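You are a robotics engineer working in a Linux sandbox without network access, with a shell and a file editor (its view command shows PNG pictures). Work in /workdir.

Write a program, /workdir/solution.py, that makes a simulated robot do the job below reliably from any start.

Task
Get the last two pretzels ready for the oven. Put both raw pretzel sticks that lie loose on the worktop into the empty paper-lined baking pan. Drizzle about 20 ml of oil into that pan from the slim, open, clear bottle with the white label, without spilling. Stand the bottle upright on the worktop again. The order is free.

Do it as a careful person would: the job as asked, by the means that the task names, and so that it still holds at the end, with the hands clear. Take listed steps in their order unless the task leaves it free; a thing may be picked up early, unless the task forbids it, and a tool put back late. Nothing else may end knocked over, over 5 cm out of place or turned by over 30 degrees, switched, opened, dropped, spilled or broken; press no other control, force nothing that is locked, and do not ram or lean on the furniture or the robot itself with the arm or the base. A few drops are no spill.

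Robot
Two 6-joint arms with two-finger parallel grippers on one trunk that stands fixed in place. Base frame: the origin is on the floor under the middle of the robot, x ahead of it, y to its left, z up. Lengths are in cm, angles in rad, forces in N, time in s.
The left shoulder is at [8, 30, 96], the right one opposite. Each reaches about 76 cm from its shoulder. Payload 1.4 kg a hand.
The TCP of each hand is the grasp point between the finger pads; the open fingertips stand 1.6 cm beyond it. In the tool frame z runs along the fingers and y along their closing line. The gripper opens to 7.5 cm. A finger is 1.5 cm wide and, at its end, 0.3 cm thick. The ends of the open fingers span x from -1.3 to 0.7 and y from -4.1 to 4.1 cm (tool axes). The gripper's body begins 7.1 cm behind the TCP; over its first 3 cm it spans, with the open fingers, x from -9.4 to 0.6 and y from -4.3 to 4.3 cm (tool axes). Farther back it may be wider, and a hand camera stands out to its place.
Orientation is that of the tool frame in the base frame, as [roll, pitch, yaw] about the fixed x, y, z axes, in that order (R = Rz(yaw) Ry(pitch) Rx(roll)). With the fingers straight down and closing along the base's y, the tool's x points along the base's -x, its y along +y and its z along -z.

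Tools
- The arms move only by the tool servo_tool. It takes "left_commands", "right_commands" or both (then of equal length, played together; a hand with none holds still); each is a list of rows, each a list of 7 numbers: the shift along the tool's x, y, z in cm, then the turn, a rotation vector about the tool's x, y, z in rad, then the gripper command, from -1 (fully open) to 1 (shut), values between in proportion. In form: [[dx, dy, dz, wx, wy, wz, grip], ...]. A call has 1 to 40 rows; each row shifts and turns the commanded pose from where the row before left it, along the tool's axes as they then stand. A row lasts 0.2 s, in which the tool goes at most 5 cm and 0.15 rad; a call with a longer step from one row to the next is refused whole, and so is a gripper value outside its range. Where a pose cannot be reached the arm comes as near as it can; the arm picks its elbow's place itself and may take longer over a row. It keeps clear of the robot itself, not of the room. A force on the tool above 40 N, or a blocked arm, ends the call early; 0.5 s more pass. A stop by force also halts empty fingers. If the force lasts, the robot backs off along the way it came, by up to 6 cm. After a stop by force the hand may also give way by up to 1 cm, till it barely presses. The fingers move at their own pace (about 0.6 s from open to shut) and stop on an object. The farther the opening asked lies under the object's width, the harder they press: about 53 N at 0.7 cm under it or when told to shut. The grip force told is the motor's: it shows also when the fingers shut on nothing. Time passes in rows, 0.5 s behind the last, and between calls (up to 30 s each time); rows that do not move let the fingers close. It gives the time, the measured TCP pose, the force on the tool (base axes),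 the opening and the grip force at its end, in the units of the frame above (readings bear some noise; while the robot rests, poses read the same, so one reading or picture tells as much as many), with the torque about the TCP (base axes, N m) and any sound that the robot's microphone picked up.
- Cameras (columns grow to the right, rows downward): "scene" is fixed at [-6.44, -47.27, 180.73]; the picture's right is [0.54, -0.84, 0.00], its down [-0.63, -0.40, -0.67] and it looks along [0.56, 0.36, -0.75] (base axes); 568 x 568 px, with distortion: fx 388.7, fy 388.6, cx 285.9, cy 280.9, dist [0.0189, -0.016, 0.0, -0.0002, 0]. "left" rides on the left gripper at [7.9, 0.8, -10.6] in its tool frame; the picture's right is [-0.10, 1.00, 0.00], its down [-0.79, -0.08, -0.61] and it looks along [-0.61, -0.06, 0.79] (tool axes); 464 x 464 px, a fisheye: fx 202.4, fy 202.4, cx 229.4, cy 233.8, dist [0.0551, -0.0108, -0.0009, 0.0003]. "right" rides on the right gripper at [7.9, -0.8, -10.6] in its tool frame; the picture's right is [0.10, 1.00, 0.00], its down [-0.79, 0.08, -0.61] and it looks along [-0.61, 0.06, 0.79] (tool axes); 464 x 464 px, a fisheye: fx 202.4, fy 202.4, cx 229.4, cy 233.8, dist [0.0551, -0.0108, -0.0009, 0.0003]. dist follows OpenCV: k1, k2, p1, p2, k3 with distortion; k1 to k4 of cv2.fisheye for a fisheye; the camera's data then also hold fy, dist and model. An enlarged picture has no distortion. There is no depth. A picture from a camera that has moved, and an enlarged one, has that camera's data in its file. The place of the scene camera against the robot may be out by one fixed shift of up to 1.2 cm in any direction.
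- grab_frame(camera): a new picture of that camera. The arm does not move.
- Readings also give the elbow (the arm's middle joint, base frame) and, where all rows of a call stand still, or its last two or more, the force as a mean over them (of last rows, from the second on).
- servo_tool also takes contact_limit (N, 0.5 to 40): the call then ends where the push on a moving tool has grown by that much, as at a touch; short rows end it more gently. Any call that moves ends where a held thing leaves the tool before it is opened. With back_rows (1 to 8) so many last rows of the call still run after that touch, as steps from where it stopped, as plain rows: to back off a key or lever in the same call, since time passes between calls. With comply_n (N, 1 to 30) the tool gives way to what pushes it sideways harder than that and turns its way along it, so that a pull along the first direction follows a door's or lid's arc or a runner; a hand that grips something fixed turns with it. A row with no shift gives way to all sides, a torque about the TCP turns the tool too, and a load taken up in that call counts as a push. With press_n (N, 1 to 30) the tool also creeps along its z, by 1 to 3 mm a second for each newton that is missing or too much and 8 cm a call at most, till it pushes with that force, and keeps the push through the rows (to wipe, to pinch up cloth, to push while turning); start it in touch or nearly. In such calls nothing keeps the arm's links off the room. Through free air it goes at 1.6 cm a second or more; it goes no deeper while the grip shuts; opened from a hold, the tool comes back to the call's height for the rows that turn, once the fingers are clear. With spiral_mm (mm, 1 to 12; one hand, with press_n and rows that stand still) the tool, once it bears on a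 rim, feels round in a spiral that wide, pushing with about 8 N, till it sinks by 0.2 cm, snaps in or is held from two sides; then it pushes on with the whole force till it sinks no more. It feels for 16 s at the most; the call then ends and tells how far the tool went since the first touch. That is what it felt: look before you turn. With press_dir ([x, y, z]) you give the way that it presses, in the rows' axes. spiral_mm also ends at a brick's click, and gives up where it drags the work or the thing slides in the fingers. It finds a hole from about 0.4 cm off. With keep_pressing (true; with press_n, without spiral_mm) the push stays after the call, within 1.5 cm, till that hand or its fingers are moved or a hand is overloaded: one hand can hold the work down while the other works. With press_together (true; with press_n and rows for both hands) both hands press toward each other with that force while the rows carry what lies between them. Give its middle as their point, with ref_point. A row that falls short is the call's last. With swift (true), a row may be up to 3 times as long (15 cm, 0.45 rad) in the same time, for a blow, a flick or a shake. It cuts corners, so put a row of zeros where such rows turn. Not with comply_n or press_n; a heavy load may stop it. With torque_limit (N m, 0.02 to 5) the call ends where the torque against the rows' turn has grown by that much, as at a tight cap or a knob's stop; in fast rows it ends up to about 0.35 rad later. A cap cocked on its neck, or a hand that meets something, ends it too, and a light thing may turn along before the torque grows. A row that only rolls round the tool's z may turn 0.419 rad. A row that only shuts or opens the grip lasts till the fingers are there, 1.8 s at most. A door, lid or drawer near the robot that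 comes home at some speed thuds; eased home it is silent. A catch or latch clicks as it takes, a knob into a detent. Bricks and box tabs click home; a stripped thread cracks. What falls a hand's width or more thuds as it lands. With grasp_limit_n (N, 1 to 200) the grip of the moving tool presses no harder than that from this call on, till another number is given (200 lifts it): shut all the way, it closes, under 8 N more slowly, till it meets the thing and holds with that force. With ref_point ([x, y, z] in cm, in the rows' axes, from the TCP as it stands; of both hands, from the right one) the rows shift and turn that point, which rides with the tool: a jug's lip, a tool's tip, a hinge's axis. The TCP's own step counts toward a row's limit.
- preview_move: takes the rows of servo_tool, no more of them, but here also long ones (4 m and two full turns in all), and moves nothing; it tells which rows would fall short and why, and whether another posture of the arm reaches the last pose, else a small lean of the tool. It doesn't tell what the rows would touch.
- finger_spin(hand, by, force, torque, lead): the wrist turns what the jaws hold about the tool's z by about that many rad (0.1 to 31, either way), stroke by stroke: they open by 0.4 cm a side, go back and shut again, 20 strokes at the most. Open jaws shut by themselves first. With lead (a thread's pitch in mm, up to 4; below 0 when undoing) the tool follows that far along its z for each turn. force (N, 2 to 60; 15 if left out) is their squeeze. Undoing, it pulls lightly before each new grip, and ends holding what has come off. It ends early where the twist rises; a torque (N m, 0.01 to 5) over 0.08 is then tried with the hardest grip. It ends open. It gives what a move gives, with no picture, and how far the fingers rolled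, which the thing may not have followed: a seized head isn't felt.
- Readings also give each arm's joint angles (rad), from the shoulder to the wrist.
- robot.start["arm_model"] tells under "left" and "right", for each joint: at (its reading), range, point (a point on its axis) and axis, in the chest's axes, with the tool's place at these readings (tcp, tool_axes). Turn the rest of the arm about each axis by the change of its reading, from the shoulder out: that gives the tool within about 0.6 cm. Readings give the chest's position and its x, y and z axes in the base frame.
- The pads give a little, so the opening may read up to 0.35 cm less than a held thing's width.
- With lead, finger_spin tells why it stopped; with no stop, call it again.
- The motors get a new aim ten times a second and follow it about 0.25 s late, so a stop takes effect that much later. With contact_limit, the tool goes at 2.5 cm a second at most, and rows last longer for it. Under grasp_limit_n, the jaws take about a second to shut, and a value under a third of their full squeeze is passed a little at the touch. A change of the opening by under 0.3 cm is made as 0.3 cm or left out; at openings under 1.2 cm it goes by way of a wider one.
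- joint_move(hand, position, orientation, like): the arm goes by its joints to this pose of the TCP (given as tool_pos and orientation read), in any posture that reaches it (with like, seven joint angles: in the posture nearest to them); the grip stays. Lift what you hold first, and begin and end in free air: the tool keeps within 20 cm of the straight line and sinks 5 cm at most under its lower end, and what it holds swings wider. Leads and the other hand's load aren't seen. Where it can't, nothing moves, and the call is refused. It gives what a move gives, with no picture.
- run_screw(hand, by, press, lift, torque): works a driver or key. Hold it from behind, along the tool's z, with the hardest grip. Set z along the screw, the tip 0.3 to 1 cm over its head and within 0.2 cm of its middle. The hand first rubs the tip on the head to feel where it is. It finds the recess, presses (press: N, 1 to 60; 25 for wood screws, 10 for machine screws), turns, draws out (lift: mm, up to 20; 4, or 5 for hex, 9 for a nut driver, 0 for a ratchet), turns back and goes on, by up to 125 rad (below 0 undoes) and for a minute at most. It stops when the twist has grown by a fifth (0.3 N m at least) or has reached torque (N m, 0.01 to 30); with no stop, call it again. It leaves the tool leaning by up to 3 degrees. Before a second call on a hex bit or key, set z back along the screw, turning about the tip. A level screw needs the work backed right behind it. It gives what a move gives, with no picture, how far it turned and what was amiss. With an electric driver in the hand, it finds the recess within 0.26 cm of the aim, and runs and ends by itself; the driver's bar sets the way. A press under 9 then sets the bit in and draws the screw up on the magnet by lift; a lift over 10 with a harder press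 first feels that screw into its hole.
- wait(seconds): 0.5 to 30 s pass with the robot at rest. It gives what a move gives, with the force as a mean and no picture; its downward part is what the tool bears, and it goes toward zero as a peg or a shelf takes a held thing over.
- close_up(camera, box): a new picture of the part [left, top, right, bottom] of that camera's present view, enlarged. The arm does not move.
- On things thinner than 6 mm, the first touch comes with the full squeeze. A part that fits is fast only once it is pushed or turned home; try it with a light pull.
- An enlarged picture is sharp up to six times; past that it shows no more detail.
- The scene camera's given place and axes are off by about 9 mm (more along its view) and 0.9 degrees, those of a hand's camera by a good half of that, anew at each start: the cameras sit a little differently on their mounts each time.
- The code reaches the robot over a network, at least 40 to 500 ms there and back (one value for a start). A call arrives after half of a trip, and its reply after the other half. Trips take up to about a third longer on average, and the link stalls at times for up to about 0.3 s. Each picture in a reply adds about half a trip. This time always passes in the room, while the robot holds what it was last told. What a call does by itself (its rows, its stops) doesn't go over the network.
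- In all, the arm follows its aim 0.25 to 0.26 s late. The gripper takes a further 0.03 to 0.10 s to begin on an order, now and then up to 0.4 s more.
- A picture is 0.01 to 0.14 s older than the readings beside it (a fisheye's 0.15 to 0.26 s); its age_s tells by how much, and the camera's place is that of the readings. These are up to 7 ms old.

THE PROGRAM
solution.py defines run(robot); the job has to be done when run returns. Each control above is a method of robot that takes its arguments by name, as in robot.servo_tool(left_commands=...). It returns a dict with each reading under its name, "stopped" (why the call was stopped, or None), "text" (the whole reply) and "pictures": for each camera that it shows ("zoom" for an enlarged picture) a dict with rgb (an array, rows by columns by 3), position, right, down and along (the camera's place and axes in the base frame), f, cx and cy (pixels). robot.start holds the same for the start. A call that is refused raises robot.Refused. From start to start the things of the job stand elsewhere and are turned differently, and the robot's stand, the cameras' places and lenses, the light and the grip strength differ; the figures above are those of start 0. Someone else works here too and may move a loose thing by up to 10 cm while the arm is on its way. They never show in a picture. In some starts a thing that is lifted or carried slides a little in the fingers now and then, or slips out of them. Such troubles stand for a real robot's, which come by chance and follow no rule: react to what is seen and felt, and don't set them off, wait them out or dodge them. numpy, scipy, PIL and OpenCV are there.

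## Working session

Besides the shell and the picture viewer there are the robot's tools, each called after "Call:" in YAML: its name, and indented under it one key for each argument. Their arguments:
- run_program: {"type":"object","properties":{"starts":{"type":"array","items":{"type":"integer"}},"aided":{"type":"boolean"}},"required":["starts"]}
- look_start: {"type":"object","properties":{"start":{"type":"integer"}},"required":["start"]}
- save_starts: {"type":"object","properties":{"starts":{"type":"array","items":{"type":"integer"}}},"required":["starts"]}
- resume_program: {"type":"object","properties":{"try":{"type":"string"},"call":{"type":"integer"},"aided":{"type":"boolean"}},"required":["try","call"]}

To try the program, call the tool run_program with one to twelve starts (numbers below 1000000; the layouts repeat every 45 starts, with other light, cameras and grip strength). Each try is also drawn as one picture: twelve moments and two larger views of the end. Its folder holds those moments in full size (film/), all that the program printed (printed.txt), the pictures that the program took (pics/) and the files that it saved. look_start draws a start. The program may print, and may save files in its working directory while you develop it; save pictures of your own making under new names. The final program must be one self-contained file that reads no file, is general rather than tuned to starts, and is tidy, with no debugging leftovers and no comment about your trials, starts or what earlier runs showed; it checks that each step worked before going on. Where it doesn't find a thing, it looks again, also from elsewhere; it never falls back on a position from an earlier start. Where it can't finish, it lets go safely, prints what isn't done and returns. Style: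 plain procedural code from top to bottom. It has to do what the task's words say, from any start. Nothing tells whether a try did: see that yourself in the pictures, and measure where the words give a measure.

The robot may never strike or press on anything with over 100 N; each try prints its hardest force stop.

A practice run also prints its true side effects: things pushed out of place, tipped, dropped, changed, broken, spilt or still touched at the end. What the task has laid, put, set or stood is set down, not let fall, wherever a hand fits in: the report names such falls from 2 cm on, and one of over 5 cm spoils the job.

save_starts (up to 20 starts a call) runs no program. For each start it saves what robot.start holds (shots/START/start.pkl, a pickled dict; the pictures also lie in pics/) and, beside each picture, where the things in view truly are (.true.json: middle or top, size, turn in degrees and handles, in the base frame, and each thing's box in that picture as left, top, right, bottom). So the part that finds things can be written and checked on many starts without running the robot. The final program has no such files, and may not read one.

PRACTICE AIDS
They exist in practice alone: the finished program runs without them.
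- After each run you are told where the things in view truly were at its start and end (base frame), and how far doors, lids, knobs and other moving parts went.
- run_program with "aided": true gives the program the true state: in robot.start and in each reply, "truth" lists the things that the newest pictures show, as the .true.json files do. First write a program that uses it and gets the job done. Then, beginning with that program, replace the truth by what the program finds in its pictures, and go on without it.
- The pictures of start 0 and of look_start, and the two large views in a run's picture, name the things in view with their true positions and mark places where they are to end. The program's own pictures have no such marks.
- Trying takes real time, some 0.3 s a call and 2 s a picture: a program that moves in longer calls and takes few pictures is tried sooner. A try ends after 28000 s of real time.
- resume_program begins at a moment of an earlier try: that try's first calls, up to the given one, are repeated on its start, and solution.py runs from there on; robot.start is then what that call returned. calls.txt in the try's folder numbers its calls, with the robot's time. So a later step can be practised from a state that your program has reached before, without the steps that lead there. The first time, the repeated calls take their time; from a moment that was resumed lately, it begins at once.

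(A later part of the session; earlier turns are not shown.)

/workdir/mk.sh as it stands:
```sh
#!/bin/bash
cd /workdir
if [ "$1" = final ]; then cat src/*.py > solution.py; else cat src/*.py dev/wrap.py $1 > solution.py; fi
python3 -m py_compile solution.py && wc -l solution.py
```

```bash
cd /workdir; sed -n 281,560p src/f_job.py; cat dev/wrap.py
```

```text
def lay_sticks(job):
    """Bring the sticks in one by one, and look from elsewhere whenever something isn't found or a try fails."""
    view = 0
    for _ in range(12):
        pictures = survey(job, view)
        loose = job.settled and loose_sticks(job, pictures)
        if len(job.laid) == 2:
            return
        if not loose or not (locate_bottle(job, pictures) or job.bottle is not None or view > 3):
            view += 1
        elif not move_stick(job, loose):
            job.missed.append(loose[0].middle)
            view += 1
        job.opening = dict.fromkeys(SIDE, FULL_OPENING)


# ---------------------------------------------------------------- taking and returning the bottle

def bottle_pose(foot, axis, ahead):
    """The pose of a bottle with this foot and axis, its x turned to what is ahead."""
    y = unit(np.cross(axis, ahead))
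    return pose(foot, np.column_stack([np.cross(y, axis), y, axis]))


def track_bottle(job, hold):
    """An enlarged picture of the held bottle's foot, and the bottle's pose or None; notes sliding in the fingers."""
    picture = look(job, hold.hand, hold.box)
    expected = camera_pose(picture) @ np.linalg.inv(camera_pose(hold.seen[0])) @ hold.seen[1]
    found, now = follow_label(picture, expected, hold.seen), tool(job, hold.hand)
    hold.tracked = found is not None
    if not hold.tracked:
        return picture, None
    bottle = bottle_pose(found[:3, 3], found[:3, 2], now[:3, 2])
    hold.held = np.linalg.inv(now) @ bottle
    if found is not expected:
        hold.seen = picture, bottle
    return picture, bottle


def close_in(job, hand, azimuth, dip):
    """Bring the open fingers around the bottle, looking at each step; gives the bottle's pose, or None."""
    grasp, bottle = side_grasp(job.bottle, azimuth, dip), pose(job.bottle, np.eye(3))
    if not travel(job, {hand: stood_off(grasp, STAND_OFF)}):
        return None
    for ahead, allowed in ((6.0, 3.0), (2.5, 1.8), (0.0, 1.2)):
        found = sight_bottle(job, look(job, hand), bottle[:3, 3])
        if found is None:
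            job.bottle_seen = False
            break
        bottle = bottle_pose(*found, heading(azimuth))
        aim = bottle @ side_grasp(np.zeros(3), 0.0, dip)
        aim[2, 3] = np.clip(aim[2, 3], grasp[2, 3] - 0.5, grasp[2, 3] + 2)
        job.bottle = np.append(aim[:2, 3], WORKTOP)
        if length((aim - grasp)[:2, 3]) > allowed or not fits(hand, aim, slack=0.06):
            break
        grasp = aim
        if not (glide(job, hand, stood_off(grasp, ahead + 0.5), 2.0) and glide(job, hand, stood_off(grasp, ahead))):
            break
    else:
        return bottle
    back_away(job, hand, grasp)
    return None


def back_away(job, hand, grasp):
    """Draw the open fingers back from the bottle, a little higher, so that the camera clears flat things."""
    for back in (2.5, 6.0, STAND_OFF):
        if dot((grasp - tool(job, hand))[:3, 3], heading(bearing(grasp[:3, 2]))) < back:
            glide(job, hand, shifted(stood_off(grasp, back), 1.5 * UP), 2.0)


def let_go(job, hand):
    set_opening(job, hand, FULL_OPENING)
    back_away(job, hand, tool(job, hand))


def take_bottle(job):
    """Grip the bottle around its label; gives the hold, or None."""
    for _ in range(4):
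        plan = job.bottle_seen and plan_side_grasp(job.bottle, job.pan, job.laid, job.failed)
        if not plan:
            break
        hand = plan[0]
        make_room(job, hand)
        bottle = close_in(job, *plan)
        if bottle is None:
            job.failed.append(plan[1])
            continue
        set_opening(job, hand, 0.0, 6, grasp_limit_n=BOTTLE_GRIP)
        if lost_bottle(job):
            let_go(job, hand)
            continue
        box = box_around(look(job, hand), carried(bottle, [1.7 * UP])[0], 4.8)
        picture = look(job, hand, box)
        foot, axis, match = max((fit_bottle(picture, bottle[:3, 3], bottle[:3, 2], gaps, (1, 0, 1.5, 0), lean)
                                 for gaps, lean in (((0.1, 0.04), 0.02), ((0.6, 0.25, 0.1, 0.04), 0.06))),
                                key=lambda fit: fit[2])
        if match < 0.38:
            let_go(job, hand)
            continue
        home = bottle_pose(foot, axis, tool(job, hand)[:3, 2])
        return SimpleNamespace(hand=hand, box=box, home=home, seen=(picture, home), tracked=True,
                               held=np.linalg.inv(tool(job, hand)) @ home)
    return None


def carry_bottle(job, hold, bottle, height=0.0):
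    """Lead the held bottle straight to this pose, or so high above it, and see how it sits in the fingers there."""
    arrived = glide(job, hold.hand, lifted(hold.hand, bottle @ np.linalg.inv(hold.held), height))
    return arrived and not lost_bottle(job) and track_bottle(job, hold)[1] is not None


def stand_bottle(job, hold):
    """Set the bottle down where it stood and let go; says whether it is seen standing.

    A bottle that has slid too far to be tracked hangs lower, so it is carried higher and lowered by feel.
    """
    for height in (BOTTLE_LIFT, 2.5, 0.8):
        if not hold.tracked:
            away = length((tool(job, hold.hand) @ hold.held - hold.home)[:2, 3]) > 5
            height = BOTTLE_LIFT + away * LONG_SLIDE
        if not lost_bottle(job):
            carry_bottle(job, hold, hold.home, height)
    if not lost_bottle(job):
        touch_down(job, hold.hand, 3, 22, -UP)
    let_go(job, hold.hand)
    return sight_bottle(job, look(job, hold.hand), hold.home[:3, 3]) is not None


# ---------------------------------------------------------------- pouring

def tilt_of(job, hold):
    return np.arccos(np.clip((tool(job, hold.hand) @ hold.held)[2, 2], -1, 1)) + hold.misread


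def tilting(hold, first, last, twist=0.11):
    """The tool's way that takes the bottle from one tilt to another over the spout's spot."""
    def poses(share):
        return pouring(hold.spout, first + share * (last - first) - hold.misread) @ np.linalg.inv(hold.held)

    return timed(poses, twist=twist)


def tilt_bottle(job, hold, tilt):
    arrived = persist(job, lambda: {hold.hand: tilting(hold, tilt_of(job, hold), tilt)})
    return arrived and not lost_bottle(job)


def pour_portion(job, hold, tilt, rest):
    """Tip the bottle to the tilt for the time of a portion and back to rest, in one move."""
    tipping = tilting(hold, tilt_of(job, hold), tilt, 0.07)
    staying = tipping[-1:].repeat(round(PORTION_TIME / 0.2) - 2, 0)
    path = np.concatenate([tipping, staying, tilting(hold, tilt, rest)])
    return follow(job, {hold.hand: path}) or tilt_bottle(job, hold, rest)


def find_vertical(job, hold):
    """Learn by how much the arm misreads the tilt, which decides the flow; says whether that worked."""
    pictures = []
    for tilt in PLUMB_TILTS:
        if not tilt_bottle(job, hold, tilt):
            return False
        pictures.append(look(job, hold.hand))
    hold.up, support = plumb_line(pictures)
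    axis = (tool(job, hold.hand) @ hold.held)[:3, 2]
    hold.misread = np.arccos(axis @ hold.up) - np.arccos(axis[2])
    return support > 2.5


def read_gauge(job, hold, tilt):
    """What the bottle holds, gauged at this tilt, and the match; or None."""
    if abs(tilt_of(job, hold) - tilt) > 3 * DEG and not tilt_bottle(job, hold, tilt):
        return None
    order(job, "wait", seconds=1.2)
    picture, bottle = track_bottle(job, hold)
    if bottle is None:
        return None
    level, match = oil_level(picture, bottle[:3, 3], bottle[:3, 2], hold.up)
    volume = volume_below(np.arccos(bottle[:3, 2] @ hold.up), level)
    return SimpleNamespace(tilt=tilt, volume=volume, match=match, held=hold.held) if match > 0.45 else None


def first_gauges(job, hold):
    """The gaugings before pouring that agree with one another, the clearest first."""
    gauges = [gauge for gauge in (read_gauge(job, hold, tilt) for tilt in GAUGE_TILTS) if gauge]
    gauges = [gauge for gauge in gauges if abs(gauge.volume - np.median([each.volume for each in gauges])) < 8]
    return sorted(gauges, key=lambda gauge: 0.3 * abs(gauge.tilt - 69 * DEG) - min(gauge.match, 0.65))


def oil_gone(job, hold, gauges):
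    """What has left the bottle since those gaugings, read at the same tilt; or None."""
    for first in gauges:
        now = read_gauge(job, hold, first.tilt)
        if now and -6 < first.volume - now.volume < 60:
            return first.volume - now.volume
    return None


def over_pan(job, hold):
    """Whether the spout's spot still lies well within the pan."""
    check_pan(job, hold.hand)
    return rim_gap(job.pan, hold.spout.spot) > 6


def drizzle(job, hold):
    """Pour in ever smaller portions, gauging what is left in the bottle after each and learning how it flows."""
    gauges = find_vertical(job, hold) and first_gauges(job, hold)
    if not gauges:
        return
    flows, held = guess_flows(np.median([gauge.volume for gauge in gauges]), job.poured), gauges[0].held
    for _ in range(16):
        if job.poured > OIL_WANTED - 1 or not over_pan(job, hold):
            break
        tilt = next_tilt(flows)
        if not tilt_bottle(job, hold, tilt - 8 * DEG):
            break
        gone = oil_gone(job, hold, gauges) if pour_portion(job, hold, tilt, gauges[0].tilt) else None
        note_portion(flows, tilt, gone, length((hold.held - held)[:3, 3]))
        job.poured, held = flows.poured.mean(), hold.held
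        if gone is None:
            break


def oil_missing(job):
    return OIL_WANTED - job.poured > 2.5


def use_bottle(job):
    """One try at pouring the oil and standing the bottle back."""
    hold = take_bottle(job)
    if hold is None:
        return
    is_up = carry_bottle(job, hold, hold.home, BOTTLE_LIFT)
    for sides in ((-1, 1), (-1, 1), (1, -1)):
        hold.spout = is_up and oil_missing(job) and plan_spout(hold.hand, hold.held, job.pan, job.laid, sides)
        if not hold.spout:
            break
        hold.spout.spot[2] += np.clip(hold.home[2, 3] - WORKTOP, 0, 2.5)
        hold.misread = 0.0
        if not carry_bottle(job, hold, pouring(hold.spout, np.array(0.0))):
            break
        if over_pan(job, hold):
            drizzle(job, hold)
            tilt_bottle(job, hold, 0.0)
    job.bottle_seen = stand_bottle(job, hold)


def pour_oil(job):
    """Use the bottle till the oil is in the pan and the bottle is seen standing again."""
    for view in range(1, 9):
        job.bottle_seen = locate_bottle(job, survey(job, view))
        if job.bottle_seen and job.settled and oil_missing(job):
            use_bottle(job)
        if job.bottle_seen and not oil_missing(job):
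            return


# ---------------------------------------------------------------- the job

def run(robot):
    job = SimpleNamespace(robot=robot, reading=robot.start, opening=dict.fromkeys(SIDE, FULL_OPENING), mount={},
                          pan=None, settled=False, tries=0, laid=[], missed=[], bottle=None, bottle_seen=False,
                          failed=[], poured=0.0)
    job.pan = agreed_pan([find_pan(dict(robot.start["pictures"]["scene"], camera="scene"))])
    rise(job)
    lay_sticks(job)
    pour_oil(job)
    travel(job, {hand: lookout(hand, 0.0) for hand in SIDE})

    print("Sticks laid in the pan: %d. Oil poured: %.1f ml." % (len(job.laid), job.poured))
    if len(job.laid) < 2:
        print("Not done: %d of the two sticks could not be laid in the pan." % (2 - len(job.laid)))
    if oil_missing(job):
        print("Not done: about %.0f ml of oil are still missing." % (OIL_WANTED - job.poured))
    if not job.bottle_seen:
        print("Not done: the bottle was not seen standing upright at the end.")


# ---- development log
import pickle as _pickle, sys as _sys, time as _time, traceback as _tb
_LOG = []
def _plain(v):
    if isinstance(v, dict): return {k: _plain(x) for k, x in v.items() if k not in ('rgb', 'robot', 'reading', 'arm_model')}
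    if isinstance(v, SimpleNamespace): return SimpleNamespace(**_plain(vars(v)))
    if isinstance(v, (list, tuple)): return [_plain(x) for x in v]
    if isinstance(v, np.ndarray): return v.copy()
    if callable(v): return None
    return v
def _trace(name):
    f = globals()[name]
    def g(*a, **k):
        callers = [x.name for x in _tb.extract_stack()[:-1] if x.name not in ('g', '<listcomp>', '<genexpr>', '<lambda>')][-4:]
        t = _time.process_time()
        r = f(*a, **k)
        _LOG.append(dict(f=name, by=callers, a=_plain(a[1:] if name == 'order' else a), k=_plain(k), r=_plain(r), cpu=_time.process_time() - t))
        return r
    globals()[name] = g
for _n in ('order look find_pan find_dough find_bottles fit_bottle mount_error oil_level plumb_line follow_label find_vertical check_pan oil_gone first_gauges survey line_up pick_stick feel_worktop carry_stick put_down '
           'move_stick take_bottle close_in track_bottle read_gauge tilt_bottle pour_portion drizzle stand_bottle sight_bottle plan_sticks plan_transfer plan_side_grasp face_bottle watch_pan settle_pan loose_sticks').split():
    if _n in globals(): _trace(_n)
_run = run
def run(robot):
    t = _time.time()
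    _LOG.append(dict(f='start', by=[], a=[], k={}, r=_plain(robot.start), cpu=0))
    try: _run(robot)
    except Exception: print(_tb.format_exc()[-700:])
    finally:
        _pickle.dump(_LOG, open('log.pkl', 'wb')); print('real %.0f s' % (_time.time() - t))
```

```bash
cd /workdir; ./mk.sh
```

```text
1665 solution.py
```

Call:
run_program:
  starts: [4234,7727,5774]
  aided: true

```text
start 4234: the program ran to its end; ended at 283 s after 181 calls; force stops 0; side effects: none; picture: runs/043_start4234/film.png
truly, at the start (base frame, cm): pretzel stick middle [39.2, 25.9, 92.8]; baking pan middle [47.9, -0.1, 92.7], turned 87.0 degrees; pretzel stick middle [48.7, 23.7, 92.9]; oil bottle middle [36.1, -25.7, 102.1], turned -151.0 degrees; worktop top [64.0, -54.0, 91.8], turned -90.0 degrees; oil bottle cap middle [47.0, -45.0, 92.5], turned -90.0 degrees; gap cover strip middle [55.1, 40.2, 91.2], turned -90.0 degrees; parchment sheet middle [47.3, -0.6, 92.7], its own corners [[66.9, -14.9, 94.1], [68.0, 11.7, 93.9], [27.9, 13.8, 94.0], [26.5, -12.9, 94.6]], 100% lying open; utensil drawer middle [52.4, 15.6, 77.0], slid to 0.0 (shut 0.0, open 40.0); pastry brush middle [60.0, -47.0, 92.4], turned -86.0 degrees; cutlery drawer middle [52.5, -32.2, 77.0], slid to 0.0 (shut 0.0, open 40.0)
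truly, at the end (base frame, cm): pretzel stick middle [38.7, 0.4, 93.2]; baking pan middle [47.9, -0.1, 92.7], turned 87.0 degrees; pretzel stick middle [56.9, 3.2, 93.4]; oil bottle middle [37.7, -25.9, 102.1], turned -149.0 degrees; worktop top [64.0, -54.0, 91.8], turned -90.0 degrees; oil bottle cap middle [47.0, -45.0, 92.5], turned -90.0 degrees; gap cover strip middle [55.1, 40.2, 91.2], turned -90.0 degrees; parchment sheet middle [46.6, -0.7, 92.7], its own corners [[66.5, -14.7, 93.9], [67.4, 11.9, 93.3], [27.4, 13.5, 94.6], [26.0, -13.2, 94.9]], 99% lying open
truly, parts that move: utensil drawer slides from 0 (shut) to 400 (open) mm: 0 at the start, 0 to 0 on the way, 0 at the end; cutlery drawer slides from 0 (shut) to 400 (open) mm: 0 at the start, 0 to 0 on the way, 0 at the end; hood light switch turns from -10 (shut) to 10 (open) degrees: 10 at the start, 10 to 10 on the way, 10 at the end; corn starch box flap turns from 0 (shut) to 170 (open) degrees: 100 at the start, 100 to 100 on the way, 100 at the end; right front burner knob turns from 0 (shut) to 290 (open) degrees: 0 at the start, 0 to 0 on the way, 0 at the end; baking soda box flap turns from 0 (shut) to 170 (open) degrees: 84 at the start, 84 to 84 on the way, 84 at the end
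Sticks laid in the pan: 2. Oil poured: 19.6 ml.
real 1438 s

start 7727: the program ran to its end; ended at 314 s after 180 calls; force stops 0; side effects: none; picture: runs/043_start7727/film.png
truly, at the start (base frame, cm): pretzel stick middle [44.2, 10.9, 92.8]; baking pan middle [51.6, -16.9, 92.7], turned 99.0 degrees; pretzel stick middle [53.7, 8.7, 92.9]; oil bottle middle [53.0, -49.4, 102.1], turned 126.0 degrees; worktop top [69.0, -69.0, 91.8], turned -90.0 degrees; gap cover strip middle [60.1, 25.2, 91.2], turned -90.0 degrees; oil bottle cap middle [52.0, -60.0, 92.5], turned -90.0 degrees; parchment sheet middle [51.1, -17.6, 92.7], its own corners [[73.3, -27.4, 94.0], [68.7, -1.1, 93.9], [29.1, -7.6, 94.0], [33.4, -34.0, 94.6]], 100% lying open; cutlery drawer middle [57.5, -47.2, 77.0], slid to 0.0 (shut 0.0, open 40.0)
truly, at the end (base frame, cm): pretzel stick middle [58.3, -23.7, 93.4]; baking pan middle [51.6, -16.9, 92.7], turned 99.0 degrees; pretzel stick middle [56.4, -12.5, 93.5]; oil bottle middle [54.3, -50.3, 102.1], turned 132.0 degrees; worktop top [69.0, -69.0, 91.8], turned -90.0 degrees; parchment sheet middle [51.0, -17.7, 92.7], its own corners [[72.7, -28.1, 94.4], [68.9, -1.6, 94.0], [29.2, -7.3, 93.9], [33.0, -33.8, 94.7]], 99% lying open; gap cover strip middle [60.1, 25.2, 91.2], turned -90.0 degrees; hood light switch middle [53.6, 44.1, 151.4], turned to 10.0 degrees (shut -10.0, open 10.0)
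truly, parts that move: cutlery drawer slides from 0 (shut) to 400 (open) mm: 0 at the start, 0 to 0 on the way, 0 at the end; hood light switch turns from -10 (shut) to 10 (open) degrees: 10 at the start, 10 to 10 on the way, 10 at the end; utensil drawer slides from 0 (shut) to 400 (open) mm: 0 at the start, 0 to 0 on the way, 0 at the end; corn starch box flap turns from 0 (shut) to 170 (open) degrees: 100 at the start, 100 to 100 on the way, 100 at the end; baking soda box flap turns from 0 (shut) to 170 (open) degrees: 84 at the start, 84 to 84 on the way, 84 at the end
Sticks laid in the pan: 2. Oil poured: 19.9 ml.
real 1631 s

start 5774: the program ran to its end; ended at 374 s after 212 calls; force stops 0; side effects: none; picture: runs/043_start5774/film.png
truly, at the start (base frame, cm): pretzel stick middle [49.2, 5.9, 92.8]; baking pan middle [58.4, -26.8, 92.7], turned 84.0 degrees; pretzel stick middle [58.7, 3.7, 92.9]; oil bottle middle [58.3, -58.3, 102.1], turned -106.0 degrees; worktop top [74.0, -74.0, 91.8], turned -90.0 degrees; gap cover strip middle [65.1, 20.2, 91.2], turned -90.0 degrees; oil bottle cap middle [57.0, -65.0, 92.5], turned -90.0 degrees; parchment sheet middle [57.7, -27.3, 92.7], its own corners [[76.5, -42.8, 93.9], [79.1, -16.2, 94.0], [39.3, -11.7, 94.0], [36.3, -38.3, 94.6]], 100% lying open
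truly, at the end (base frame, cm): pretzel stick middle [57.1, -22.8, 93.3]; baking pan middle [58.4, -26.8, 92.7], turned 84.0 degrees; pretzel stick middle [61.5, -31.6, 93.4]; oil bottle middle [59.4, -59.1, 102.1], turned -101.0 degrees; worktop top [74.0, -74.0, 91.8], turned -90.0 degrees; parchment sheet middle [54.6, -27.3, 92.9], its own corners [[73.9, -42.0, 93.4], [75.9, -15.5, 92.8], [35.6, -12.3, 94.6], [33.2, -39.0, 94.9]], 100% lying open
truly, parts that move: utensil drawer slides from 0 (shut) to 400 (open) mm: 0 at the start, 0 to 0 on the way, 0 at the end; corn starch box flap turns from 0 (shut) to 170 (open) degrees: 100 at the start, 100 to 100 on the way, 100 at the end; baking soda box flap turns from 0 (shut) to 170 (open) degrees: 84 at the start, 84 to 84 on the way, 84 at the end; cutlery drawer slides from 0 (shut) to 400 (open) mm: 0 at the start, 0 to 0 on the way, 0 at the end; right front burner knob turns from 0 (shut) to 290 (open) degrees: 0 at the start, 0 to 0 on the way, 0 at the end; linen drawer slides from 0 (shut) to 400 (open) mm: 0 at the start, 0 to 0 on the way, 0 at the end
Sticks laid in the pan: 2. Oil poured: 18.8 ml.
real 2897 s
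```

```bash
cd /workdir/dev; cat o1.py; python3 o1.py '043*' | cut -c1-220 | head -70; cat fe2.py
```

```text
from lg import *
for run in sorted(d.split('/')[-2] for d in glob.glob('/workdir/runs/%s/log.pkl'%sys.argv[1])):
    o=[]; v0=None
    for e in log(run):
        f,r,a=e['f'],e['r'],e['a']
        if f=='find_vertical': o.append('mis%.1f'%(a[1].misread/DEG))
        if f=='plumb_line': o.append('sup%.1f'%r[1])
        if f=='first_gauges': o.append('G'+','.join('%.0f:%.0f/%.2f'%(g.tilt/DEG,g.volume,g.match) for g in r)); 
        if f=='pour_portion': o.append('%.1f%s>'%(a[2]/DEG,'' if r else '!'))
        if f=='oil_gone': o[-1]+='%.1f'%r if r is not None else 'None'
        if f=='follow_label' and r is not None and np.abs(r-a[1]).max()>1e-6: o.append('SLID')
        if f=='follow_label' and r is None and e['cpu']>0.3: o.append('LOST')
        if f=='order' and r.get('stopped'): o.append('STOP(%s)'%r['stopped'].split(': ')[1][:18])
    print(run[9:],' '.join(o))
4234 SLID SLID sup3.7 mis3.5 G68:62/0.66,74:58/0.61,80:58/0.58 93.8>2.7 94.6>8.3 94.7>12.7 94.7>13.6 94.8>17.5 94.8> SLID17.2 94.8>19.6 SLID
5774 sup4.2 mis1.2 SLID G68:91/0.91,74:91/0.91,62:91/0.89,80:96/0.84 91.8>6.6 92.0>7.5 92.2>11.5 92.3>13.2 92.4>15.3 92.4>15.7 92.5> SLID15.0 92.7>15.3 92.7>15.4 92.9>15.5 93.0>16.0 93.1>15.9 93.3> SLID17.5 93.3>18.2 93.
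7727 sup6.3 mis-1.1 G68:89/0.83,74:90/0.89,62:88/0.67,80:93/0.87 91.9> SLID0.1 93.1>-0.2 94.1>4.6 94.5>8.1 94.7> SLID7.6 94.9>12.9 94.9>14.2 94.8>15.9 94.8>17.5 94.7>18.5 SLID
from lg import *
import re
# end of each try from the scene camera, rectified around the true pan; args: glob, then x y yaw triples by start
PAN={}
exec(open('/workdir/dev/pans.py').read())
ims=[]
for d in sorted(glob.glob('/workdir/runs/%s'%sys.argv[1])):
    s=int(d.split('start')[-1]); T=things(s%45); pan=T['baking pan']
    P=pose(np.array([*pan['centre'][:2],WORKTOP]),turn(UP*(pan['yaw']+90)*DEG))
    for f in ([d+'/pics/000_scene.png'] if len(sys.argv)>2 else [])+sorted(glob.glob(d+'/film/*'))[-1:]:
        p=load(d+'/pics/000_scene.png'); H,W=p['rgb'].shape[:2]
        if 'film' in f:
            im=np.array(Image.open(f).convert('RGB')); w=round(400*W/H); im=cv2.resize(im[:,320-w//2:320+w//2],(W,H),interpolation=cv2.INTER_CUBIC)
        else: im=p['rgb']
        p['rgb']=im
        u,v=np.meshgrid(np.arange(-26,26,.125),np.arange(-21,21,.125)); g=carried(P,np.dstack([u,-v,0*u+1.5]).reshape(-1,3)).reshape(u.shape+(3,))
        o=sample(p,im,g)[0]; cv2.putText(o,str(s),(5,20),0,.7,(255,0,255),2); cv2.line(o,(10,325),(50,325),(255,0,0),2); ims.append(o)
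put(ims,4)
```

```bash
cd /workdir/dev; python3 fe2.py '043*'; python3 o1.py '043_start5774' | cut -c150-500
```

```text
.3 92.7>15.4 92.9>15.5 93.0>16.0 93.1>15.9 93.3> SLID17.5 93.3>18.2 93.3>18.7 93.3>18.7
```

View /tmp/m.png

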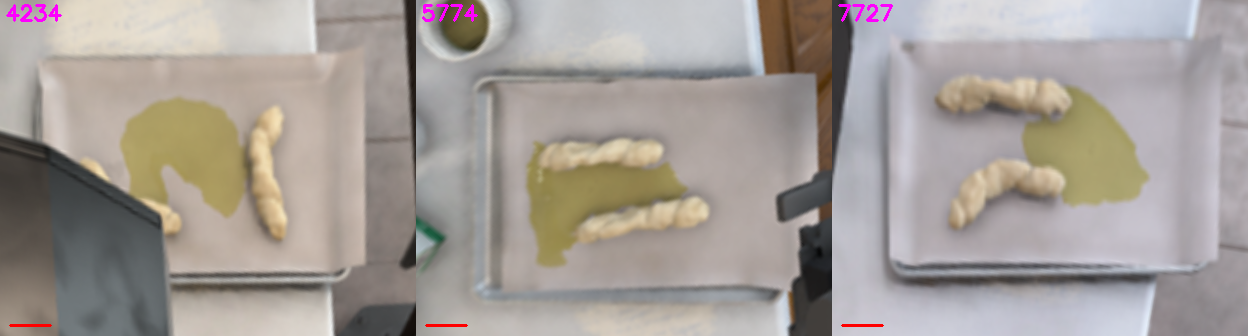

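```bash
cd /workdir; ./mk.sh final; python3 dev/unused.py; cp solution.py dev/solution_v044.py; python3 -c "
import random
random.seed(20251225)
s=[];L=set()
while len(s)<12:
    n=random.randrange(10000,999999)
    if n%45 not in L: s.append(n); L.add(n%45)
print(s,[n%45 for n in s])"
```

```text
1633 solution.py
unused top ['run']
dups []
long []
[952862, 88859, 862462, 17913, 654944, 29134, 531695, 460293, 816383, 557085, 564579, 489139] [32, 29, 37, 3, 14, 19, 20, 33, 38, 30, 9, 34]
```

Call:
run_program:
  starts: [952862,88859,862462,17913,654944,29134,531695,460293,816383,557085,564579,489139]

```text
start 952862: the program ran to its end; ended at 282 s after 165 calls; force stops 0; side effects: none; picture: runs/044_start952862/film.png
truly, at the start (base frame, cm): pretzel stick middle [44.2, 10.9, 92.8]; baking pan middle [51.6, -16.9, 92.7], turned 99.0 degrees; pretzel stick middle [53.7, 8.7, 92.9]; oil bottle middle [53.0, -49.4, 102.1], turned 126.0 degrees; worktop top [69.0, -69.0, 91.8], turned -90.0 degrees; gap cover strip middle [60.1, 25.2, 91.2], turned -90.0 degrees; oil bottle cap middle [52.0, -60.0, 92.5], turned -90.0 degrees; parchment sheet middle [51.1, -17.6, 92.7], its own corners [[73.3, -27.4, 94.0], [68.7, -1.1, 93.9], [29.1, -7.6, 94.0], [33.4, -34.0, 94.6]], 100% lying open; cutlery drawer middle [57.5, -47.2, 77.0], slid to 0.0 (shut 0.0, open 40.0)
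truly, at the end (base frame, cm): pretzel stick middle [57.2, -8.1, 93.5]; baking pan middle [51.6, -16.9, 92.7], turned 99.0 degrees; pretzel stick middle [42.4, -19.2, 93.4]; oil bottle middle [54.3, -49.9, 102.1], turned 132.0 degrees; worktop top [69.0, -69.0, 91.8], turned -90.0 degrees; parchment sheet middle [51.3, -17.7, 92.7], its own corners [[73.5, -27.6, 94.1], [68.9, -1.3, 94.0], [29.3, -7.8, 93.9], [33.7, -34.2, 94.5]], 99% lying open; gap cover strip middle [60.1, 25.2, 91.2], turned -90.0 degrees; hood light switch middle [53.6, 44.1, 151.4], turned to 10.0 degrees (shut -10.0, open 10.0)
truly, parts that move: cutlery drawer slides from 0 (shut) to 400 (open) mm: 0 at the start, 0 to 0 on the way, 0 at the end; utensil drawer slides from 0 (shut) to 400 (open) mm: 0 at the start, 0 to 0 on the way, 0 at the end; baking soda box flap turns from 0 (shut) to 170 (open) degrees: 84 at the start, 84 to 84 on the way, 84 at the end; corn starch box flap turns from 0 (shut) to 170 (open) degrees: 100 at the start, 100 to 100 on the way, 100 at the end; hood light switch turns from -10 (shut) to 10 (open) degrees: 10 at the start, 10 to 10 on the way, 10 at the end
Sticks laid in the pan: 2. Oil poured: 20.4 ml.

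start 88859: the program ran to its end; ended at 405 s after 249 calls; force stops 0; side effects: none; picture: runs/044_start88859/film.png
truly, at the start (base frame, cm): pretzel stick middle [49.2, 15.9, 92.8]; baking pan middle [61.0, -13.0, 92.7], turned -90.0 degrees; pretzel stick middle [58.7, 13.7, 92.9]; oil bottle middle [49.2, -35.0, 102.1], turned -23.0 degrees; worktop top [74.0, -64.0, 91.8], turned -90.0 degrees; gap cover strip middle [65.1, 30.2, 91.2], turned -90.0 degrees; cutlery drawer middle [62.5, -42.2, 77.0], slid to 0.0 (shut 0.0, open 40.0); parchment sheet middle [61.6, -12.4, 92.7], its own corners [[41.3, 0.9, 94.0], [41.5, -25.8, 93.9], [81.7, -25.9, 94.0], [81.7, 0.9, 94.6]], 99% lying open; oil bottle cap middle [57.0, -55.0, 92.5], turned -90.0 degrees; utensil drawer middle [62.4, 5.6, 77.0], slid to 0.0 (shut 0.0, open 40.0)
truly, at the end (base frame, cm): pretzel stick middle [62.3, -18.1, 93.6]; baking pan middle [61.0, -13.0, 92.7], turned -90.0 degrees; pretzel stick middle [56.9, -1.8, 93.9]; oil bottle middle [50.7, -35.0, 102.1], turned -33.0 degrees; worktop top [74.0, -64.0, 91.8], turned -90.0 degrees
truly, parts that move: cutlery drawer slides from 0 (shut) to 400 (open) mm: 0 at the start, 0 to 0 on the way, 0 at the end; utensil drawer slides from 0 (shut) to 400 (open) mm: 0 at the start, 0 to 0 on the way, 0 at the end; corn starch box flap turns from 0 (shut) to 170 (open) degrees: 100 at the start, 100 to 100 on the way, 100 at the end; baking soda box flap turns from 0 (shut) to 170 (open) degrees: 84 at the start, 84 to 84 on the way, 84 at the end; right front burner knob turns from 0 (shut) to 290 (open) degrees: 0 at the start, 0 to 0 on the way, 0 at the end
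Sticks laid in the pan: 2. Oil poured: 19.5 ml.

start 862462: the program ran to its end; ended at 407 s after 235 calls; force stops 0; side effects: none; picture: runs/044_start862462/film.png
truly, at the start (base frame, cm): pretzel stick middle [44.2, 10.9, 92.8]; baking pan middle [53.8, -16.1, 92.7], turned -84.0 degrees; pretzel stick middle [53.7, 8.7, 92.9]; oil bottle middle [56.5, -41.9, 102.1], turned -149.0 degrees; worktop top [69.0, -69.0, 91.8], turned -90.0 degrees; gap cover strip middle [60.1, 25.2, 91.2], turned -90.0 degrees; oil bottle cap middle [52.0, -60.0, 92.5], turned -90.0 degrees; cutlery drawer middle [57.5, -47.2, 77.0], slid to 0.0 (shut 0.0, open 40.0); parchment sheet middle [54.3, -15.5, 92.7], its own corners [[32.7, -4.4, 94.0], [35.8, -30.9, 93.9], [75.7, -26.6, 94.0], [72.9, 0.0, 94.6]], 100% lying open
truly, at the end (base frame, cm): pretzel stick middle [60.7, -14.1, 93.4]; baking pan middle [53.8, -16.1, 92.7], turned -84.0 degrees; pretzel stick middle [62.0, -26.6, 93.7]; oil bottle middle [59.0, -42.6, 102.1], turned -146.0 degrees; worktop top [69.0, -69.0, 91.8], turned -90.0 degrees; parchment sheet middle [54.3, -14.8, 92.7], its own corners [[32.6, -4.4, 94.4], [36.3, -30.9, 93.7], [75.8, -25.3, 94.2], [72.4, 1.1, 94.8]], 99% lying open; gap cover strip middle [60.1, 25.2, 91.2], turned -90.0 degrees; hood light switch middle [53.6, 44.1, 151.4], turned to 10.0 degrees (shut -10.0, open 10.0)
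truly, parts that move: cutlery drawer slides from 0 (shut) to 400 (open) mm: 0 at the start, 0 to 0 on the way, 0 at the end; hood light switch turns from -10 (shut) to 10 (open) degrees: 10 at the start, 10 to 10 on the way, 10 at the end; utensil drawer slides from 0 (shut) to 400 (open) mm: 0 at the start, 0 to 0 on the way, 0 at the end; corn starch box flap turns from 0 (shut) to 170 (open) degrees: 100 at the start, 100 to 100 on the way, 100 at the end; baking soda box flap turns from 0 (shut) to 170 (open) degrees: 84 at the start, 84 to 84 on the way, 84 at the end
Sticks laid in the pan: 2. Oil poured: 19.2 ml.

start 17913: the program ran to its end; ended at 426 s after 210 calls; force stops 0; side effects: none; picture: runs/044_start17913/film.png
truly, at the start (base frame, cm): pretzel stick middle [44.2, 10.9, 92.8]; baking pan middle [56.0, -18.0, 92.7], turned -90.0 degrees; pretzel stick middle [53.7, 8.7, 92.9]; oil bottle middle [57.0, -41.0, 102.1], turned -51.0 degrees; gap cover strip middle [60.1, 25.2, 91.2], turned -90.0 degrees; cutlery drawer middle [57.5, -47.2, 77.0], slid to 0.0 (shut 0.0, open 40.0); parchment sheet middle [56.6, -17.4, 92.7], its own corners [[36.3, -4.1, 94.0], [36.5, -30.8, 93.9], [76.7, -30.9, 94.0], [76.7, -4.1, 94.6]], 99% lying open
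truly, at the end (base frame, cm): pretzel stick middle [59.0, -26.2, 93.3]; baking pan middle [56.0, -18.0, 92.7], turned -90.0 degrees; pretzel stick middle [39.9, -20.4, 93.5]; oil bottle middle [59.6, -41.7, 102.1], turned -71.0 degrees; worktop top [69.0, -69.0, 91.8], turned -90.0 degrees; parchment sheet middle [55.6, -18.3, 93.4], its own corners [[36.9, -3.7, 95.7], [36.7, -29.6, 95.1], [73.4, -32.9, 96.5], [77.3, -8.0, 94.7]], 88% lying open; hood light switch middle [53.6, 44.1, 151.4], turned to 10.0 degrees (shut -10.0, open 10.0); gap cover strip middle [60.1, 25.2, 91.2], turned -90.0 degrees
truly, parts that move: cutlery drawer slides from 0 (shut) to 400 (open) mm: 0 at the start, 0 to 0 on the way, 0 at the end; hood light switch turns from -10 (shut) to 10 (open) degrees: 10 at the start, 10 to 10 on the way, 10 at the end; utensil drawer slides from 0 (shut) to 400 (open) mm: 0 at the start, 0 to 0 on the way, 0 at the end; baking soda box flap turns from 0 (shut) to 170 (open) degrees: 84 at the start, 84 to 84 on the way, 84 at the end; corn starch box flap turns from 0 (shut) to 170 (open) degrees: 100 at the start, 100 to 100 on the way, 100 at the end
Sticks laid in the pan: 2. Oil poured: 19.5 ml.

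start 654944: the program ran to its end; ended at 268 s after 172 calls; force stops 0; side effects: none; picture: runs/044_start654944/film.png
truly, at the start (base frame, cm): pretzel stick middle [49.2, 5.9, 92.8]; baking pan middle [58.4, -26.8, 92.7], turned 84.0 degrees; pretzel stick middle [58.7, 3.7, 92.9]; oil bottle middle [58.3, -58.3, 102.1], turned -106.0 degrees; worktop top [74.0, -74.0, 91.8], turned -90.0 degrees; gap cover strip middle [65.1, 20.2, 91.2], turned -90.0 degrees; oil bottle cap middle [57.0, -65.0, 92.5], turned -90.0 degrees; parchment sheet middle [57.7, -27.3, 92.7], its own corners [[76.5, -42.8, 93.9], [79.1, -16.2, 94.0], [39.3, -11.7, 94.0], [36.3, -38.3, 94.6]], 100% lying open
truly, at the end (base frame, cm): pretzel stick middle [61.9, -32.4, 93.3]; baking pan middle [58.4, -26.8, 92.7], turned 84.0 degrees; pretzel stick middle [52.0, -23.5, 93.4]; oil bottle middle [59.4, -58.9, 102.1], turned -106.0 degrees; worktop top [74.0, -74.0, 91.8], turned -90.0 degrees; parchment sheet middle [54.5, -26.2, 93.0], its own corners [[72.7, -42.0, 93.8], [76.7, -16.1, 92.2], [36.8, -10.0, 95.6], [32.5, -36.0, 95.6]], 98% lying open
truly, parts that move: utensil drawer slides from 0 (shut) to 400 (open) mm: 0 at the start, 0 to 0 on the way, 0 at the end; corn starch box flap turns from 0 (shut) to 170 (open) degrees: 100 at the start, 100 to 100 on the way, 100 at the end; cutlery drawer slides from 0 (shut) to 400 (open) mm: 0 at the start, 0 to 0 on the way, 0 at the end; baking soda box flap turns from 0 (shut) to 170 (open) degrees: 84 at the start, 84 to 84 on the way, 84 at the end; right front burner knob turns from 0 (shut) to 290 (open) degrees: 0 at the start, 0 to 0 on the way, 0 at the end; linen drawer slides from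 0 (shut) to 400 (open) mm: 0 at the start, 0 to 0 on the way, 0 at the end
Sticks laid in the pan: 2. Oil poured: 19.2 ml.

start 29134: the program ran to its end; ended at 286 s after 170 calls; force stops 0; side effects: none; picture: runs/044_start29134/film.png
truly, at the start (base frame, cm): pretzel stick middle [30.6, 46.0, 92.8]; baking pan middle [58.8, 29.7, 92.7], turned -56.0 degrees; pretzel stick middle [38.9, 51.2, 92.9]; oil bottle middle [72.1, 0.4, 102.1], turned -33.0 degrees; worktop top [104.7, 7.1, 91.8], turned -45.0 degrees; gap cover strip middle [31.7, 67.4, 91.2], turned -45.0 degrees; utensil drawer middle [47.2, 48.1, 77.0], slid to 0.0 (shut 0.0, open 40.0); parchment sheet middle [59.0, 30.5, 92.7], its own corners [[34.7, 30.2, 93.9], [49.9, 8.2, 94.0], [83.1, 30.5, 94.0], [68.4, 52.8, 94.5]], 100% lying open
truly, at the end (base frame, cm): pretzel stick middle [52.2, 20.7, 93.3]; baking pan middle [58.8, 29.7, 92.7], turned -56.0 degrees; pretzel stick middle [63.8, 36.0, 93.4]; oil bottle middle [73.4, 0.6, 102.1], turned -34.0 degrees; worktop top [104.7, 7.1, 91.8], turned -45.0 degrees; parchment sheet middle [57.6, 29.2, 92.8], its own corners [[33.8, 28.7, 95.7], [49.0, 6.8, 93.4], [81.7, 30.1, 93.8], [66.4, 51.8, 94.1]], 99% lying open
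truly, parts that move: utensil drawer slides from 0 (shut) to 400 (open) mm: 0 at the start, 0 to 0 on the way, 0 at the end; corn starch box flap turns from 0 (shut) to 170 (open) degrees: 100 at the start, 100 to 100 on the way, 100 at the end; cutlery drawer slides from 0 (shut) to 400 (open) mm: 0 at the start, 0 to 0 on the way, 0 at the end; baking soda box flap turns from 0 (shut) to 170 (open) degrees: 84 at the start, 84 to 84 on the way, 84 at the end; right front burner knob turns from 0 (shut) to 290 (open) degrees: 0 at the start, 0 to 0 on the way, 0 at the end
Sticks laid in the pan: 2. Oil poured: 19.0 ml.

start 531695: the program ran to its end; ended at 314 s after 180 calls; force stops 0; side effects: none; picture: runs/044_start531695/film.png
truly, at the start (base frame, cm): pretzel stick middle [39.2, 25.9, 92.8]; baking pan middle [48.1, -6.6, 92.7], turned 96.0 degrees; pretzel stick middle [48.7, 23.7, 92.9]; oil bottle middle [46.3, -36.2, 102.1], turned -136.0 degrees; worktop top [64.0, -54.0, 91.8], turned -90.0 degrees; oil bottle cap middle [47.0, -45.0, 92.5], turned -90.0 degrees; gap cover strip middle [55.1, 40.2, 91.2], turned -90.0 degrees; utensil drawer middle [52.4, 15.6, 77.0], slid to 0.0 (shut 0.0, open 40.0); pastry brush middle [60.0, -47.0, 92.4], turned -86.0 degrees; cutlery drawer middle [52.5, -32.2, 77.0], slid to 0.0 (shut 0.0, open 40.0); parchment sheet middle [47.6, -7.2, 92.7], its own corners [[69.1, -18.4, 93.9], [66.1, 8.1, 94.0], [26.3, 4.2, 94.0], [28.8, -22.5, 94.6]], 100% lying open
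truly, at the end (base frame, cm): pretzel stick middle [39.7, -7.9, 93.3]; baking pan middle [48.1, -6.6, 92.7], turned 96.0 degrees; pretzel stick middle [55.2, -3.8, 93.4]; oil bottle middle [47.6, -36.7, 102.1], turned -137.0 degrees; worktop top [64.0, -54.0, 91.8], turned -90.0 degrees; oil bottle cap middle [47.0, -45.0, 92.5], turned -90.0 degrees; gap cover strip middle [55.1, 40.2, 91.2], turned -90.0 degrees; parchment sheet middle [46.3, -6.1, 92.8], its own corners [[68.1, -16.6, 93.6], [64.6, 9.9, 93.6], [24.5, 4.4, 94.0], [28.6, -22.1, 94.8]], 99% lying open
truly, parts that move: utensil drawer slides from 0 (shut) to 400 (open) mm: 0 at the start, 0 to 0 on the way, 0 at the end; cutlery drawer slides from 0 (shut) to 400 (open) mm: 0 at the start, 0 to 0 on the way, 0 at the end; corn starch box flap turns from 0 (shut) to 170 (open) degrees: 100 at the start, 100 to 100 on the way, 100 at the end; baking soda box flap turns from 0 (shut) to 170 (open) degrees: 84 at the start, 84 to 84 on the way, 84 at the end
Sticks laid in the pan: 2. Oil poured: 19.8 ml.

start 460293: the program ran to its end; ended at 347 s after 183 calls; force stops 0; side effects: none; picture: runs/044_start460293/film.png
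truly, at the start (base frame, cm): pretzel stick middle [44.2, 20.9, 92.8]; baking pan middle [50.9, -10.3, 92.7], turned -98.0 degrees; pretzel stick middle [53.7, 18.7, 92.9]; oil bottle middle [47.2, -40.9, 102.1], turned 110.0 degrees; worktop top [69.0, -59.0, 91.8], turned -90.0 degrees; oil bottle cap middle [52.0, -50.0, 92.5], turned -90.0 degrees; cutlery drawer middle [57.5, -37.2, 77.0], slid to 0.0 (shut 0.0, open 40.0); gap cover strip middle [60.1, 35.2, 91.2], turned -90.0 degrees; utensil drawer middle [57.4, 10.6, 77.0], slid to 0.0 (shut 0.0, open 40.0); parchment sheet middle [51.6, -9.8, 92.7], its own corners [[33.2, 6.2, 93.9], [29.9, -20.3, 94.0], [69.6, -25.9, 94.0], [73.4, 0.6, 94.6]], 100% lying open; pastry brush middle [65.0, -52.0, 92.4], turned -86.0 degrees; ramekin middle [71.0, -35.0, 94.1], turned -90.0 degrees
truly, at the end (base frame, cm): pretzel stick middle [45.8, -11.1, 93.3]; baking pan middle [50.9, -10.3, 92.7], turned -98.0 degrees; pretzel stick middle [58.0, -1.9, 93.6]; oil bottle middle [48.5, -41.3, 102.1], turned 119.0 degrees; worktop top [69.0, -59.0, 91.8], turned -90.0 degrees; parchment sheet middle [52.2, -13.9, 93.1], its own corners [[34.0, 2.3, 92.6], [30.3, -24.2, 94.4], [70.5, -29.9, 94.3], [73.1, -3.3, 95.6]], 98% lying open; oil bottle cap middle [52.0, -50.0, 92.5], turned -90.0 degrees; gap cover strip middle [60.1, 35.2, 91.2], turned -90.0 degrees
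truly, parts that move: cutlery drawer slides from 0 (shut) to 400 (open) mm: 0 at the start, 0 to 0 on the way, 0 at the end; utensil drawer slides from 0 (shut) to 400 (open) mm: 0 at the start, 0 to 0 on the way, 0 at the end; corn starch box flap turns from 0 (shut) to 170 (open) degrees: 100 at the start, 100 to 100 on the way, 100 at the end; baking soda box flap turns from 0 (shut) to 170 (open) degrees: 84 at the start, 84 to 84 on the way, 84 at the end
Sticks laid in the pan: 2. Oil poured: 19.1 ml.

start 816383: the program ran to its end; ended at 280 s after 181 calls; force stops 0; side effects: none; picture: runs/044_start816383/film.png
truly, at the start (base frame, cm): pretzel stick middle [39.2, 25.9, 92.8]; baking pan middle [47.1, -2.2, 92.7], turned -83.0 degrees; pretzel stick middle [48.7, 23.7, 92.9]; oil bottle middle [47.3, -33.8, 102.1], turned 156.0 degrees; worktop top [64.0, -54.0, 91.8], turned -90.0 degrees; oil bottle cap middle [47.0, -45.0, 92.5], turned -90.0 degrees; gap cover strip middle [55.1, 40.2, 91.2], turned -90.0 degrees; utensil drawer middle [52.4, 15.6, 77.0], slid to 0.0 (shut 0.0, open 40.0); parchment sheet middle [47.6, -1.6, 92.7], its own corners [[25.7, 9.0, 94.1], [29.5, -17.4, 93.9], [69.2, -12.3, 94.0], [65.9, 14.2, 94.6]], 100% lying open; pastry brush middle [60.0, -47.0, 92.4], turned -86.0 degrees; cutlery drawer middle [52.5, -32.2, 77.0], slid to 0.0 (shut 0.0, open 40.0)
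truly, at the end (base frame, cm): pretzel stick middle [56.0, -2.4, 93.3]; baking pan middle [47.1, -2.2, 92.7], turned -83.0 degrees; pretzel stick middle [41.2, -5.1, 93.4]; oil bottle middle [48.7, -34.0, 102.1], turned 150.0 degrees; worktop top [64.0, -54.0, 91.8], turned -90.0 degrees; oil bottle cap middle [47.0, -45.0, 92.5], turned -90.0 degrees; gap cover strip middle [55.1, 40.2, 91.2], turned -90.0 degrees; parchment sheet middle [45.2, -1.7, 92.9], its own corners [[25.2, 12.0, 95.0], [25.6, -14.7, 96.3], [64.6, -15.4, 95.1], [65.6, 11.3, 94.1]], 98% lying open
truly, parts that move: utensil drawer slides from 0 (shut) to 400 (open) mm: 0 at the start, 0 to 0 on the way, 0 at the end; cutlery drawer slides from 0 (shut) to 400 (open) mm: 0 at the start, 0 to 0 on the way, 0 at the end; baking soda box flap turns from 0 (shut) to 170 (open) degrees: 84 at the start, 84 to 84 on the way, 84 at the end; corn starch box flap turns from 0 (shut) to 170 (open) degrees: 100 at the start, 100 to 100 on the way, 100 at the end
Sticks laid in the pan: 2. Oil poured: 19.4 ml.

start 557085: the program ran to its end; ended at 298 s after 183 calls; force stops 0; side effects: none; picture: runs/044_start557085/film.png
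truly, at the start (base frame, cm): pretzel stick middle [49.2, 5.9, 92.8]; baking pan middle [55.5, -24.9, 92.7], turned 90.0 degrees; pretzel stick middle [58.7, 3.7, 92.9]; oil bottle middle [47.6, -49.6, 102.1], turned -139.0 degrees; worktop top [74.0, -74.0, 91.8], turned -90.0 degrees; gap cover strip middle [65.1, 20.2, 91.2], turned -90.0 degrees; parchment sheet middle [54.9, -25.5, 92.7], its own corners [[75.2, -38.8, 93.9], [75.0, -12.1, 93.9], [34.9, -12.0, 94.0], [34.7, -38.7, 94.6]], 99% lying open; oil bottle cap middle [57.0, -65.0, 92.5], turned -90.0 degrees
truly, at the end (base frame, cm): pretzel stick middle [60.3, -32.3, 93.3]; baking pan middle [55.5, -24.9, 92.7], turned 90.0 degrees; pretzel stick middle [56.3, -21.1, 93.4]; oil bottle middle [48.6, -50.3, 102.1], turned -139.0 degrees; worktop top [74.0, -74.0, 91.8], turned -90.0 degrees; parchment sheet middle [51.7, -24.3, 92.9], its own corners [[70.2, -39.8, 94.6], [73.7, -13.6, 92.5], [33.4, -8.4, 93.9], [29.9, -35.0, 93.5]], 100% lying open; hood light switch middle [58.6, 39.1, 151.4], turned to 10.0 degrees (shut -10.0, open 10.0)
truly, parts that move: utensil drawer slides from 0 (shut) to 400 (open) mm: 0 at the start, 0 to 0 on the way, 0 at the end; corn starch box flap turns from 0 (shut) to 170 (open) degrees: 100 at the start, 100 to 100 on the way, 100 at the end; cutlery drawer slides from 0 (shut) to 400 (open) mm: 0 at the start, 0 to 0 on the way, 0 at the end; baking soda box flap turns from 0 (shut) to 170 (open) degrees: 84 at the start, 84 to 84 on the way, 84 at the end; right front burner knob turns from 0 (shut) to 290 (open) degrees: 0 at the start, 0 to 0 on the way, 0 at the end; hood light switch turns from -10 (shut) to 10 (open) degrees: 10 at the start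, 10 to 10 on the way, 10 at the end
Sticks laid in the pan: 2. Oil poured: 19.0 ml.

start 564579: the program ran to its end; ended at 287 s after 171 calls; force stops 0; side effects: none; picture: runs/044_start564579/film.png
truly, at the start (base frame, cm): pretzel stick middle [44.2, 20.9, 92.8]; baking pan middle [54.2, -6.7, 92.7], turned 85.0 degrees; pretzel stick middle [53.7, 18.7, 92.9]; oil bottle middle [57.1, -38.3, 102.1], turned -68.0 degrees; worktop top [69.0, -59.0, 91.8], turned -90.0 degrees; oil bottle cap middle [52.0, -50.0, 92.5], turned -90.0 degrees; cutlery drawer middle [57.5, -37.2, 77.0], slid to 0.0 (shut 0.0, open 40.0); gap cover strip middle [60.1, 35.2, 91.2], turned -90.0 degrees; utensil drawer middle [57.4, 10.6, 77.0], slid to 0.0 (shut 0.0, open 40.0); pastry brush middle [65.0, -52.0, 92.4], turned -86.0 degrees; parchment sheet middle [53.6, -7.2, 92.7], its own corners [[72.7, -22.2, 94.1], [74.7, 4.4, 93.9], [34.8, 7.9, 94.0], [32.3, -18.7, 94.6]], 99% lying open; ramekin middle [71.0, -35.0, 94.1], turned -90.0 degrees
truly, at the end (base frame, cm): pretzel stick middle [47.3, -10.7, 93.3]; baking pan middle [54.2, -6.7, 92.7], turned 85.0 degrees; pretzel stick middle [53.9, -5.0, 93.4]; oil bottle middle [58.2, -38.4, 102.1], turned -69.0 degrees; worktop top [69.0, -59.0, 91.8], turned -90.0 degrees; oil bottle cap middle [52.0, -50.0, 92.5], turned -90.0 degrees; parchment sheet middle [50.7, -6.6, 92.9], its own corners [[69.9, -21.5, 93.4], [72.1, 4.9, 92.9], [32.6, 8.5, 95.9], [29.6, -18.1, 95.8]], 99% lying open; gap cover strip middle [60.1, 35.2, 91.2], turned -90.0 degrees
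truly, parts that move: cutlery drawer slides from 0 (shut) to 400 (open) mm: 0 at the start, 0 to 0 on the way, 0 at the end; utensil drawer slides from 0 (shut) to 400 (open) mm: 0 at the start, 0 to 0 on the way, 0 at the end; corn starch box flap turns from 0 (shut) to 170 (open) degrees: 100 at the start, 100 to 100 on the way, 100 at the end; baking soda box flap turns from 0 (shut) to 170 (open) degrees: 84 at the start, 84 to 84 on the way, 84 at the end
Sticks laid in the pan: 2. Oil poured: 20.1 ml.

start 489139: the program ran to its end; ended at 378 s after 183 calls; force stops 0; side effects: none; picture: runs/044_start489139/film.png
truly, at the start (base frame, cm): pretzel stick middle [44.2, 20.9, 92.8]; baking pan middle [53.7, -10.1, 92.7], turned 91.0 degrees; pretzel stick middle [53.7, 18.7, 92.9]; oil bottle middle [56.6, -41.2, 102.1], turned 93.0 degrees; worktop top [69.0, -59.0, 91.8], turned -90.0 degrees; oil bottle cap middle [52.0, -50.0, 92.5], turned -90.0 degrees; cutlery drawer middle [57.5, -37.2, 77.0], slid to 0.0 (shut 0.0, open 40.0); gap cover strip middle [60.1, 35.2, 91.2], turned -90.0 degrees; utensil drawer middle [57.4, 10.6, 77.0], slid to 0.0 (shut 0.0, open 40.0); parchment sheet middle [53.1, -10.7, 92.7], its own corners [[73.8, -23.5, 93.9], [72.8, 3.2, 93.9], [32.8, 2.3, 94.0], [33.3, -24.5, 94.6]], 99% lying open; pastry brush middle [65.0, -52.0, 92.4], turned -86.0 degrees; ramekin middle [71.0, -35.0, 94.1], turned -90.0 degrees
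truly, at the end (base frame, cm): pretzel stick middle [52.0, -9.7, 93.5]; baking pan middle [53.7, -10.1, 92.7], turned 91.0 degrees; pretzel stick middle [44.6, -12.4, 93.4]; oil bottle middle [58.1, -41.7, 102.1], turned 95.0 degrees; worktop top [69.0, -59.0, 91.8], turned -90.0 degrees; oil bottle cap middle [52.0, -50.0, 92.5], turned -90.0 degrees; parchment sheet middle [54.1, -10.9, 92.8], its own corners [[74.0, -24.7, 94.4], [73.9, 2.0, 94.9], [34.2, 3.0, 93.7], [33.8, -23.8, 94.5]], 100% lying open; gap cover strip middle [60.1, 35.2, 91.2], turned -90.0 degrees
truly, parts that move: cutlery drawer slides from 0 (shut) to 400 (open) mm: 0 at the start, 0 to 0 on the way, 0 at the end; utensil drawer slides from 0 (shut) to 400 (open) mm: 0 at the start, 0 to 0 on the way, 0 at the end; corn starch box flap turns from 0 (shut) to 170 (open) degrees: 100 at the start, 100 to 100 on the way, 100 at the end; baking soda box flap turns from 0 (shut) to 170 (open) degrees: 84 at the start, 84 to 84 on the way, 84 at the end
Sticks laid in the pan: 2. Oil poured: 19.3 ml.
```

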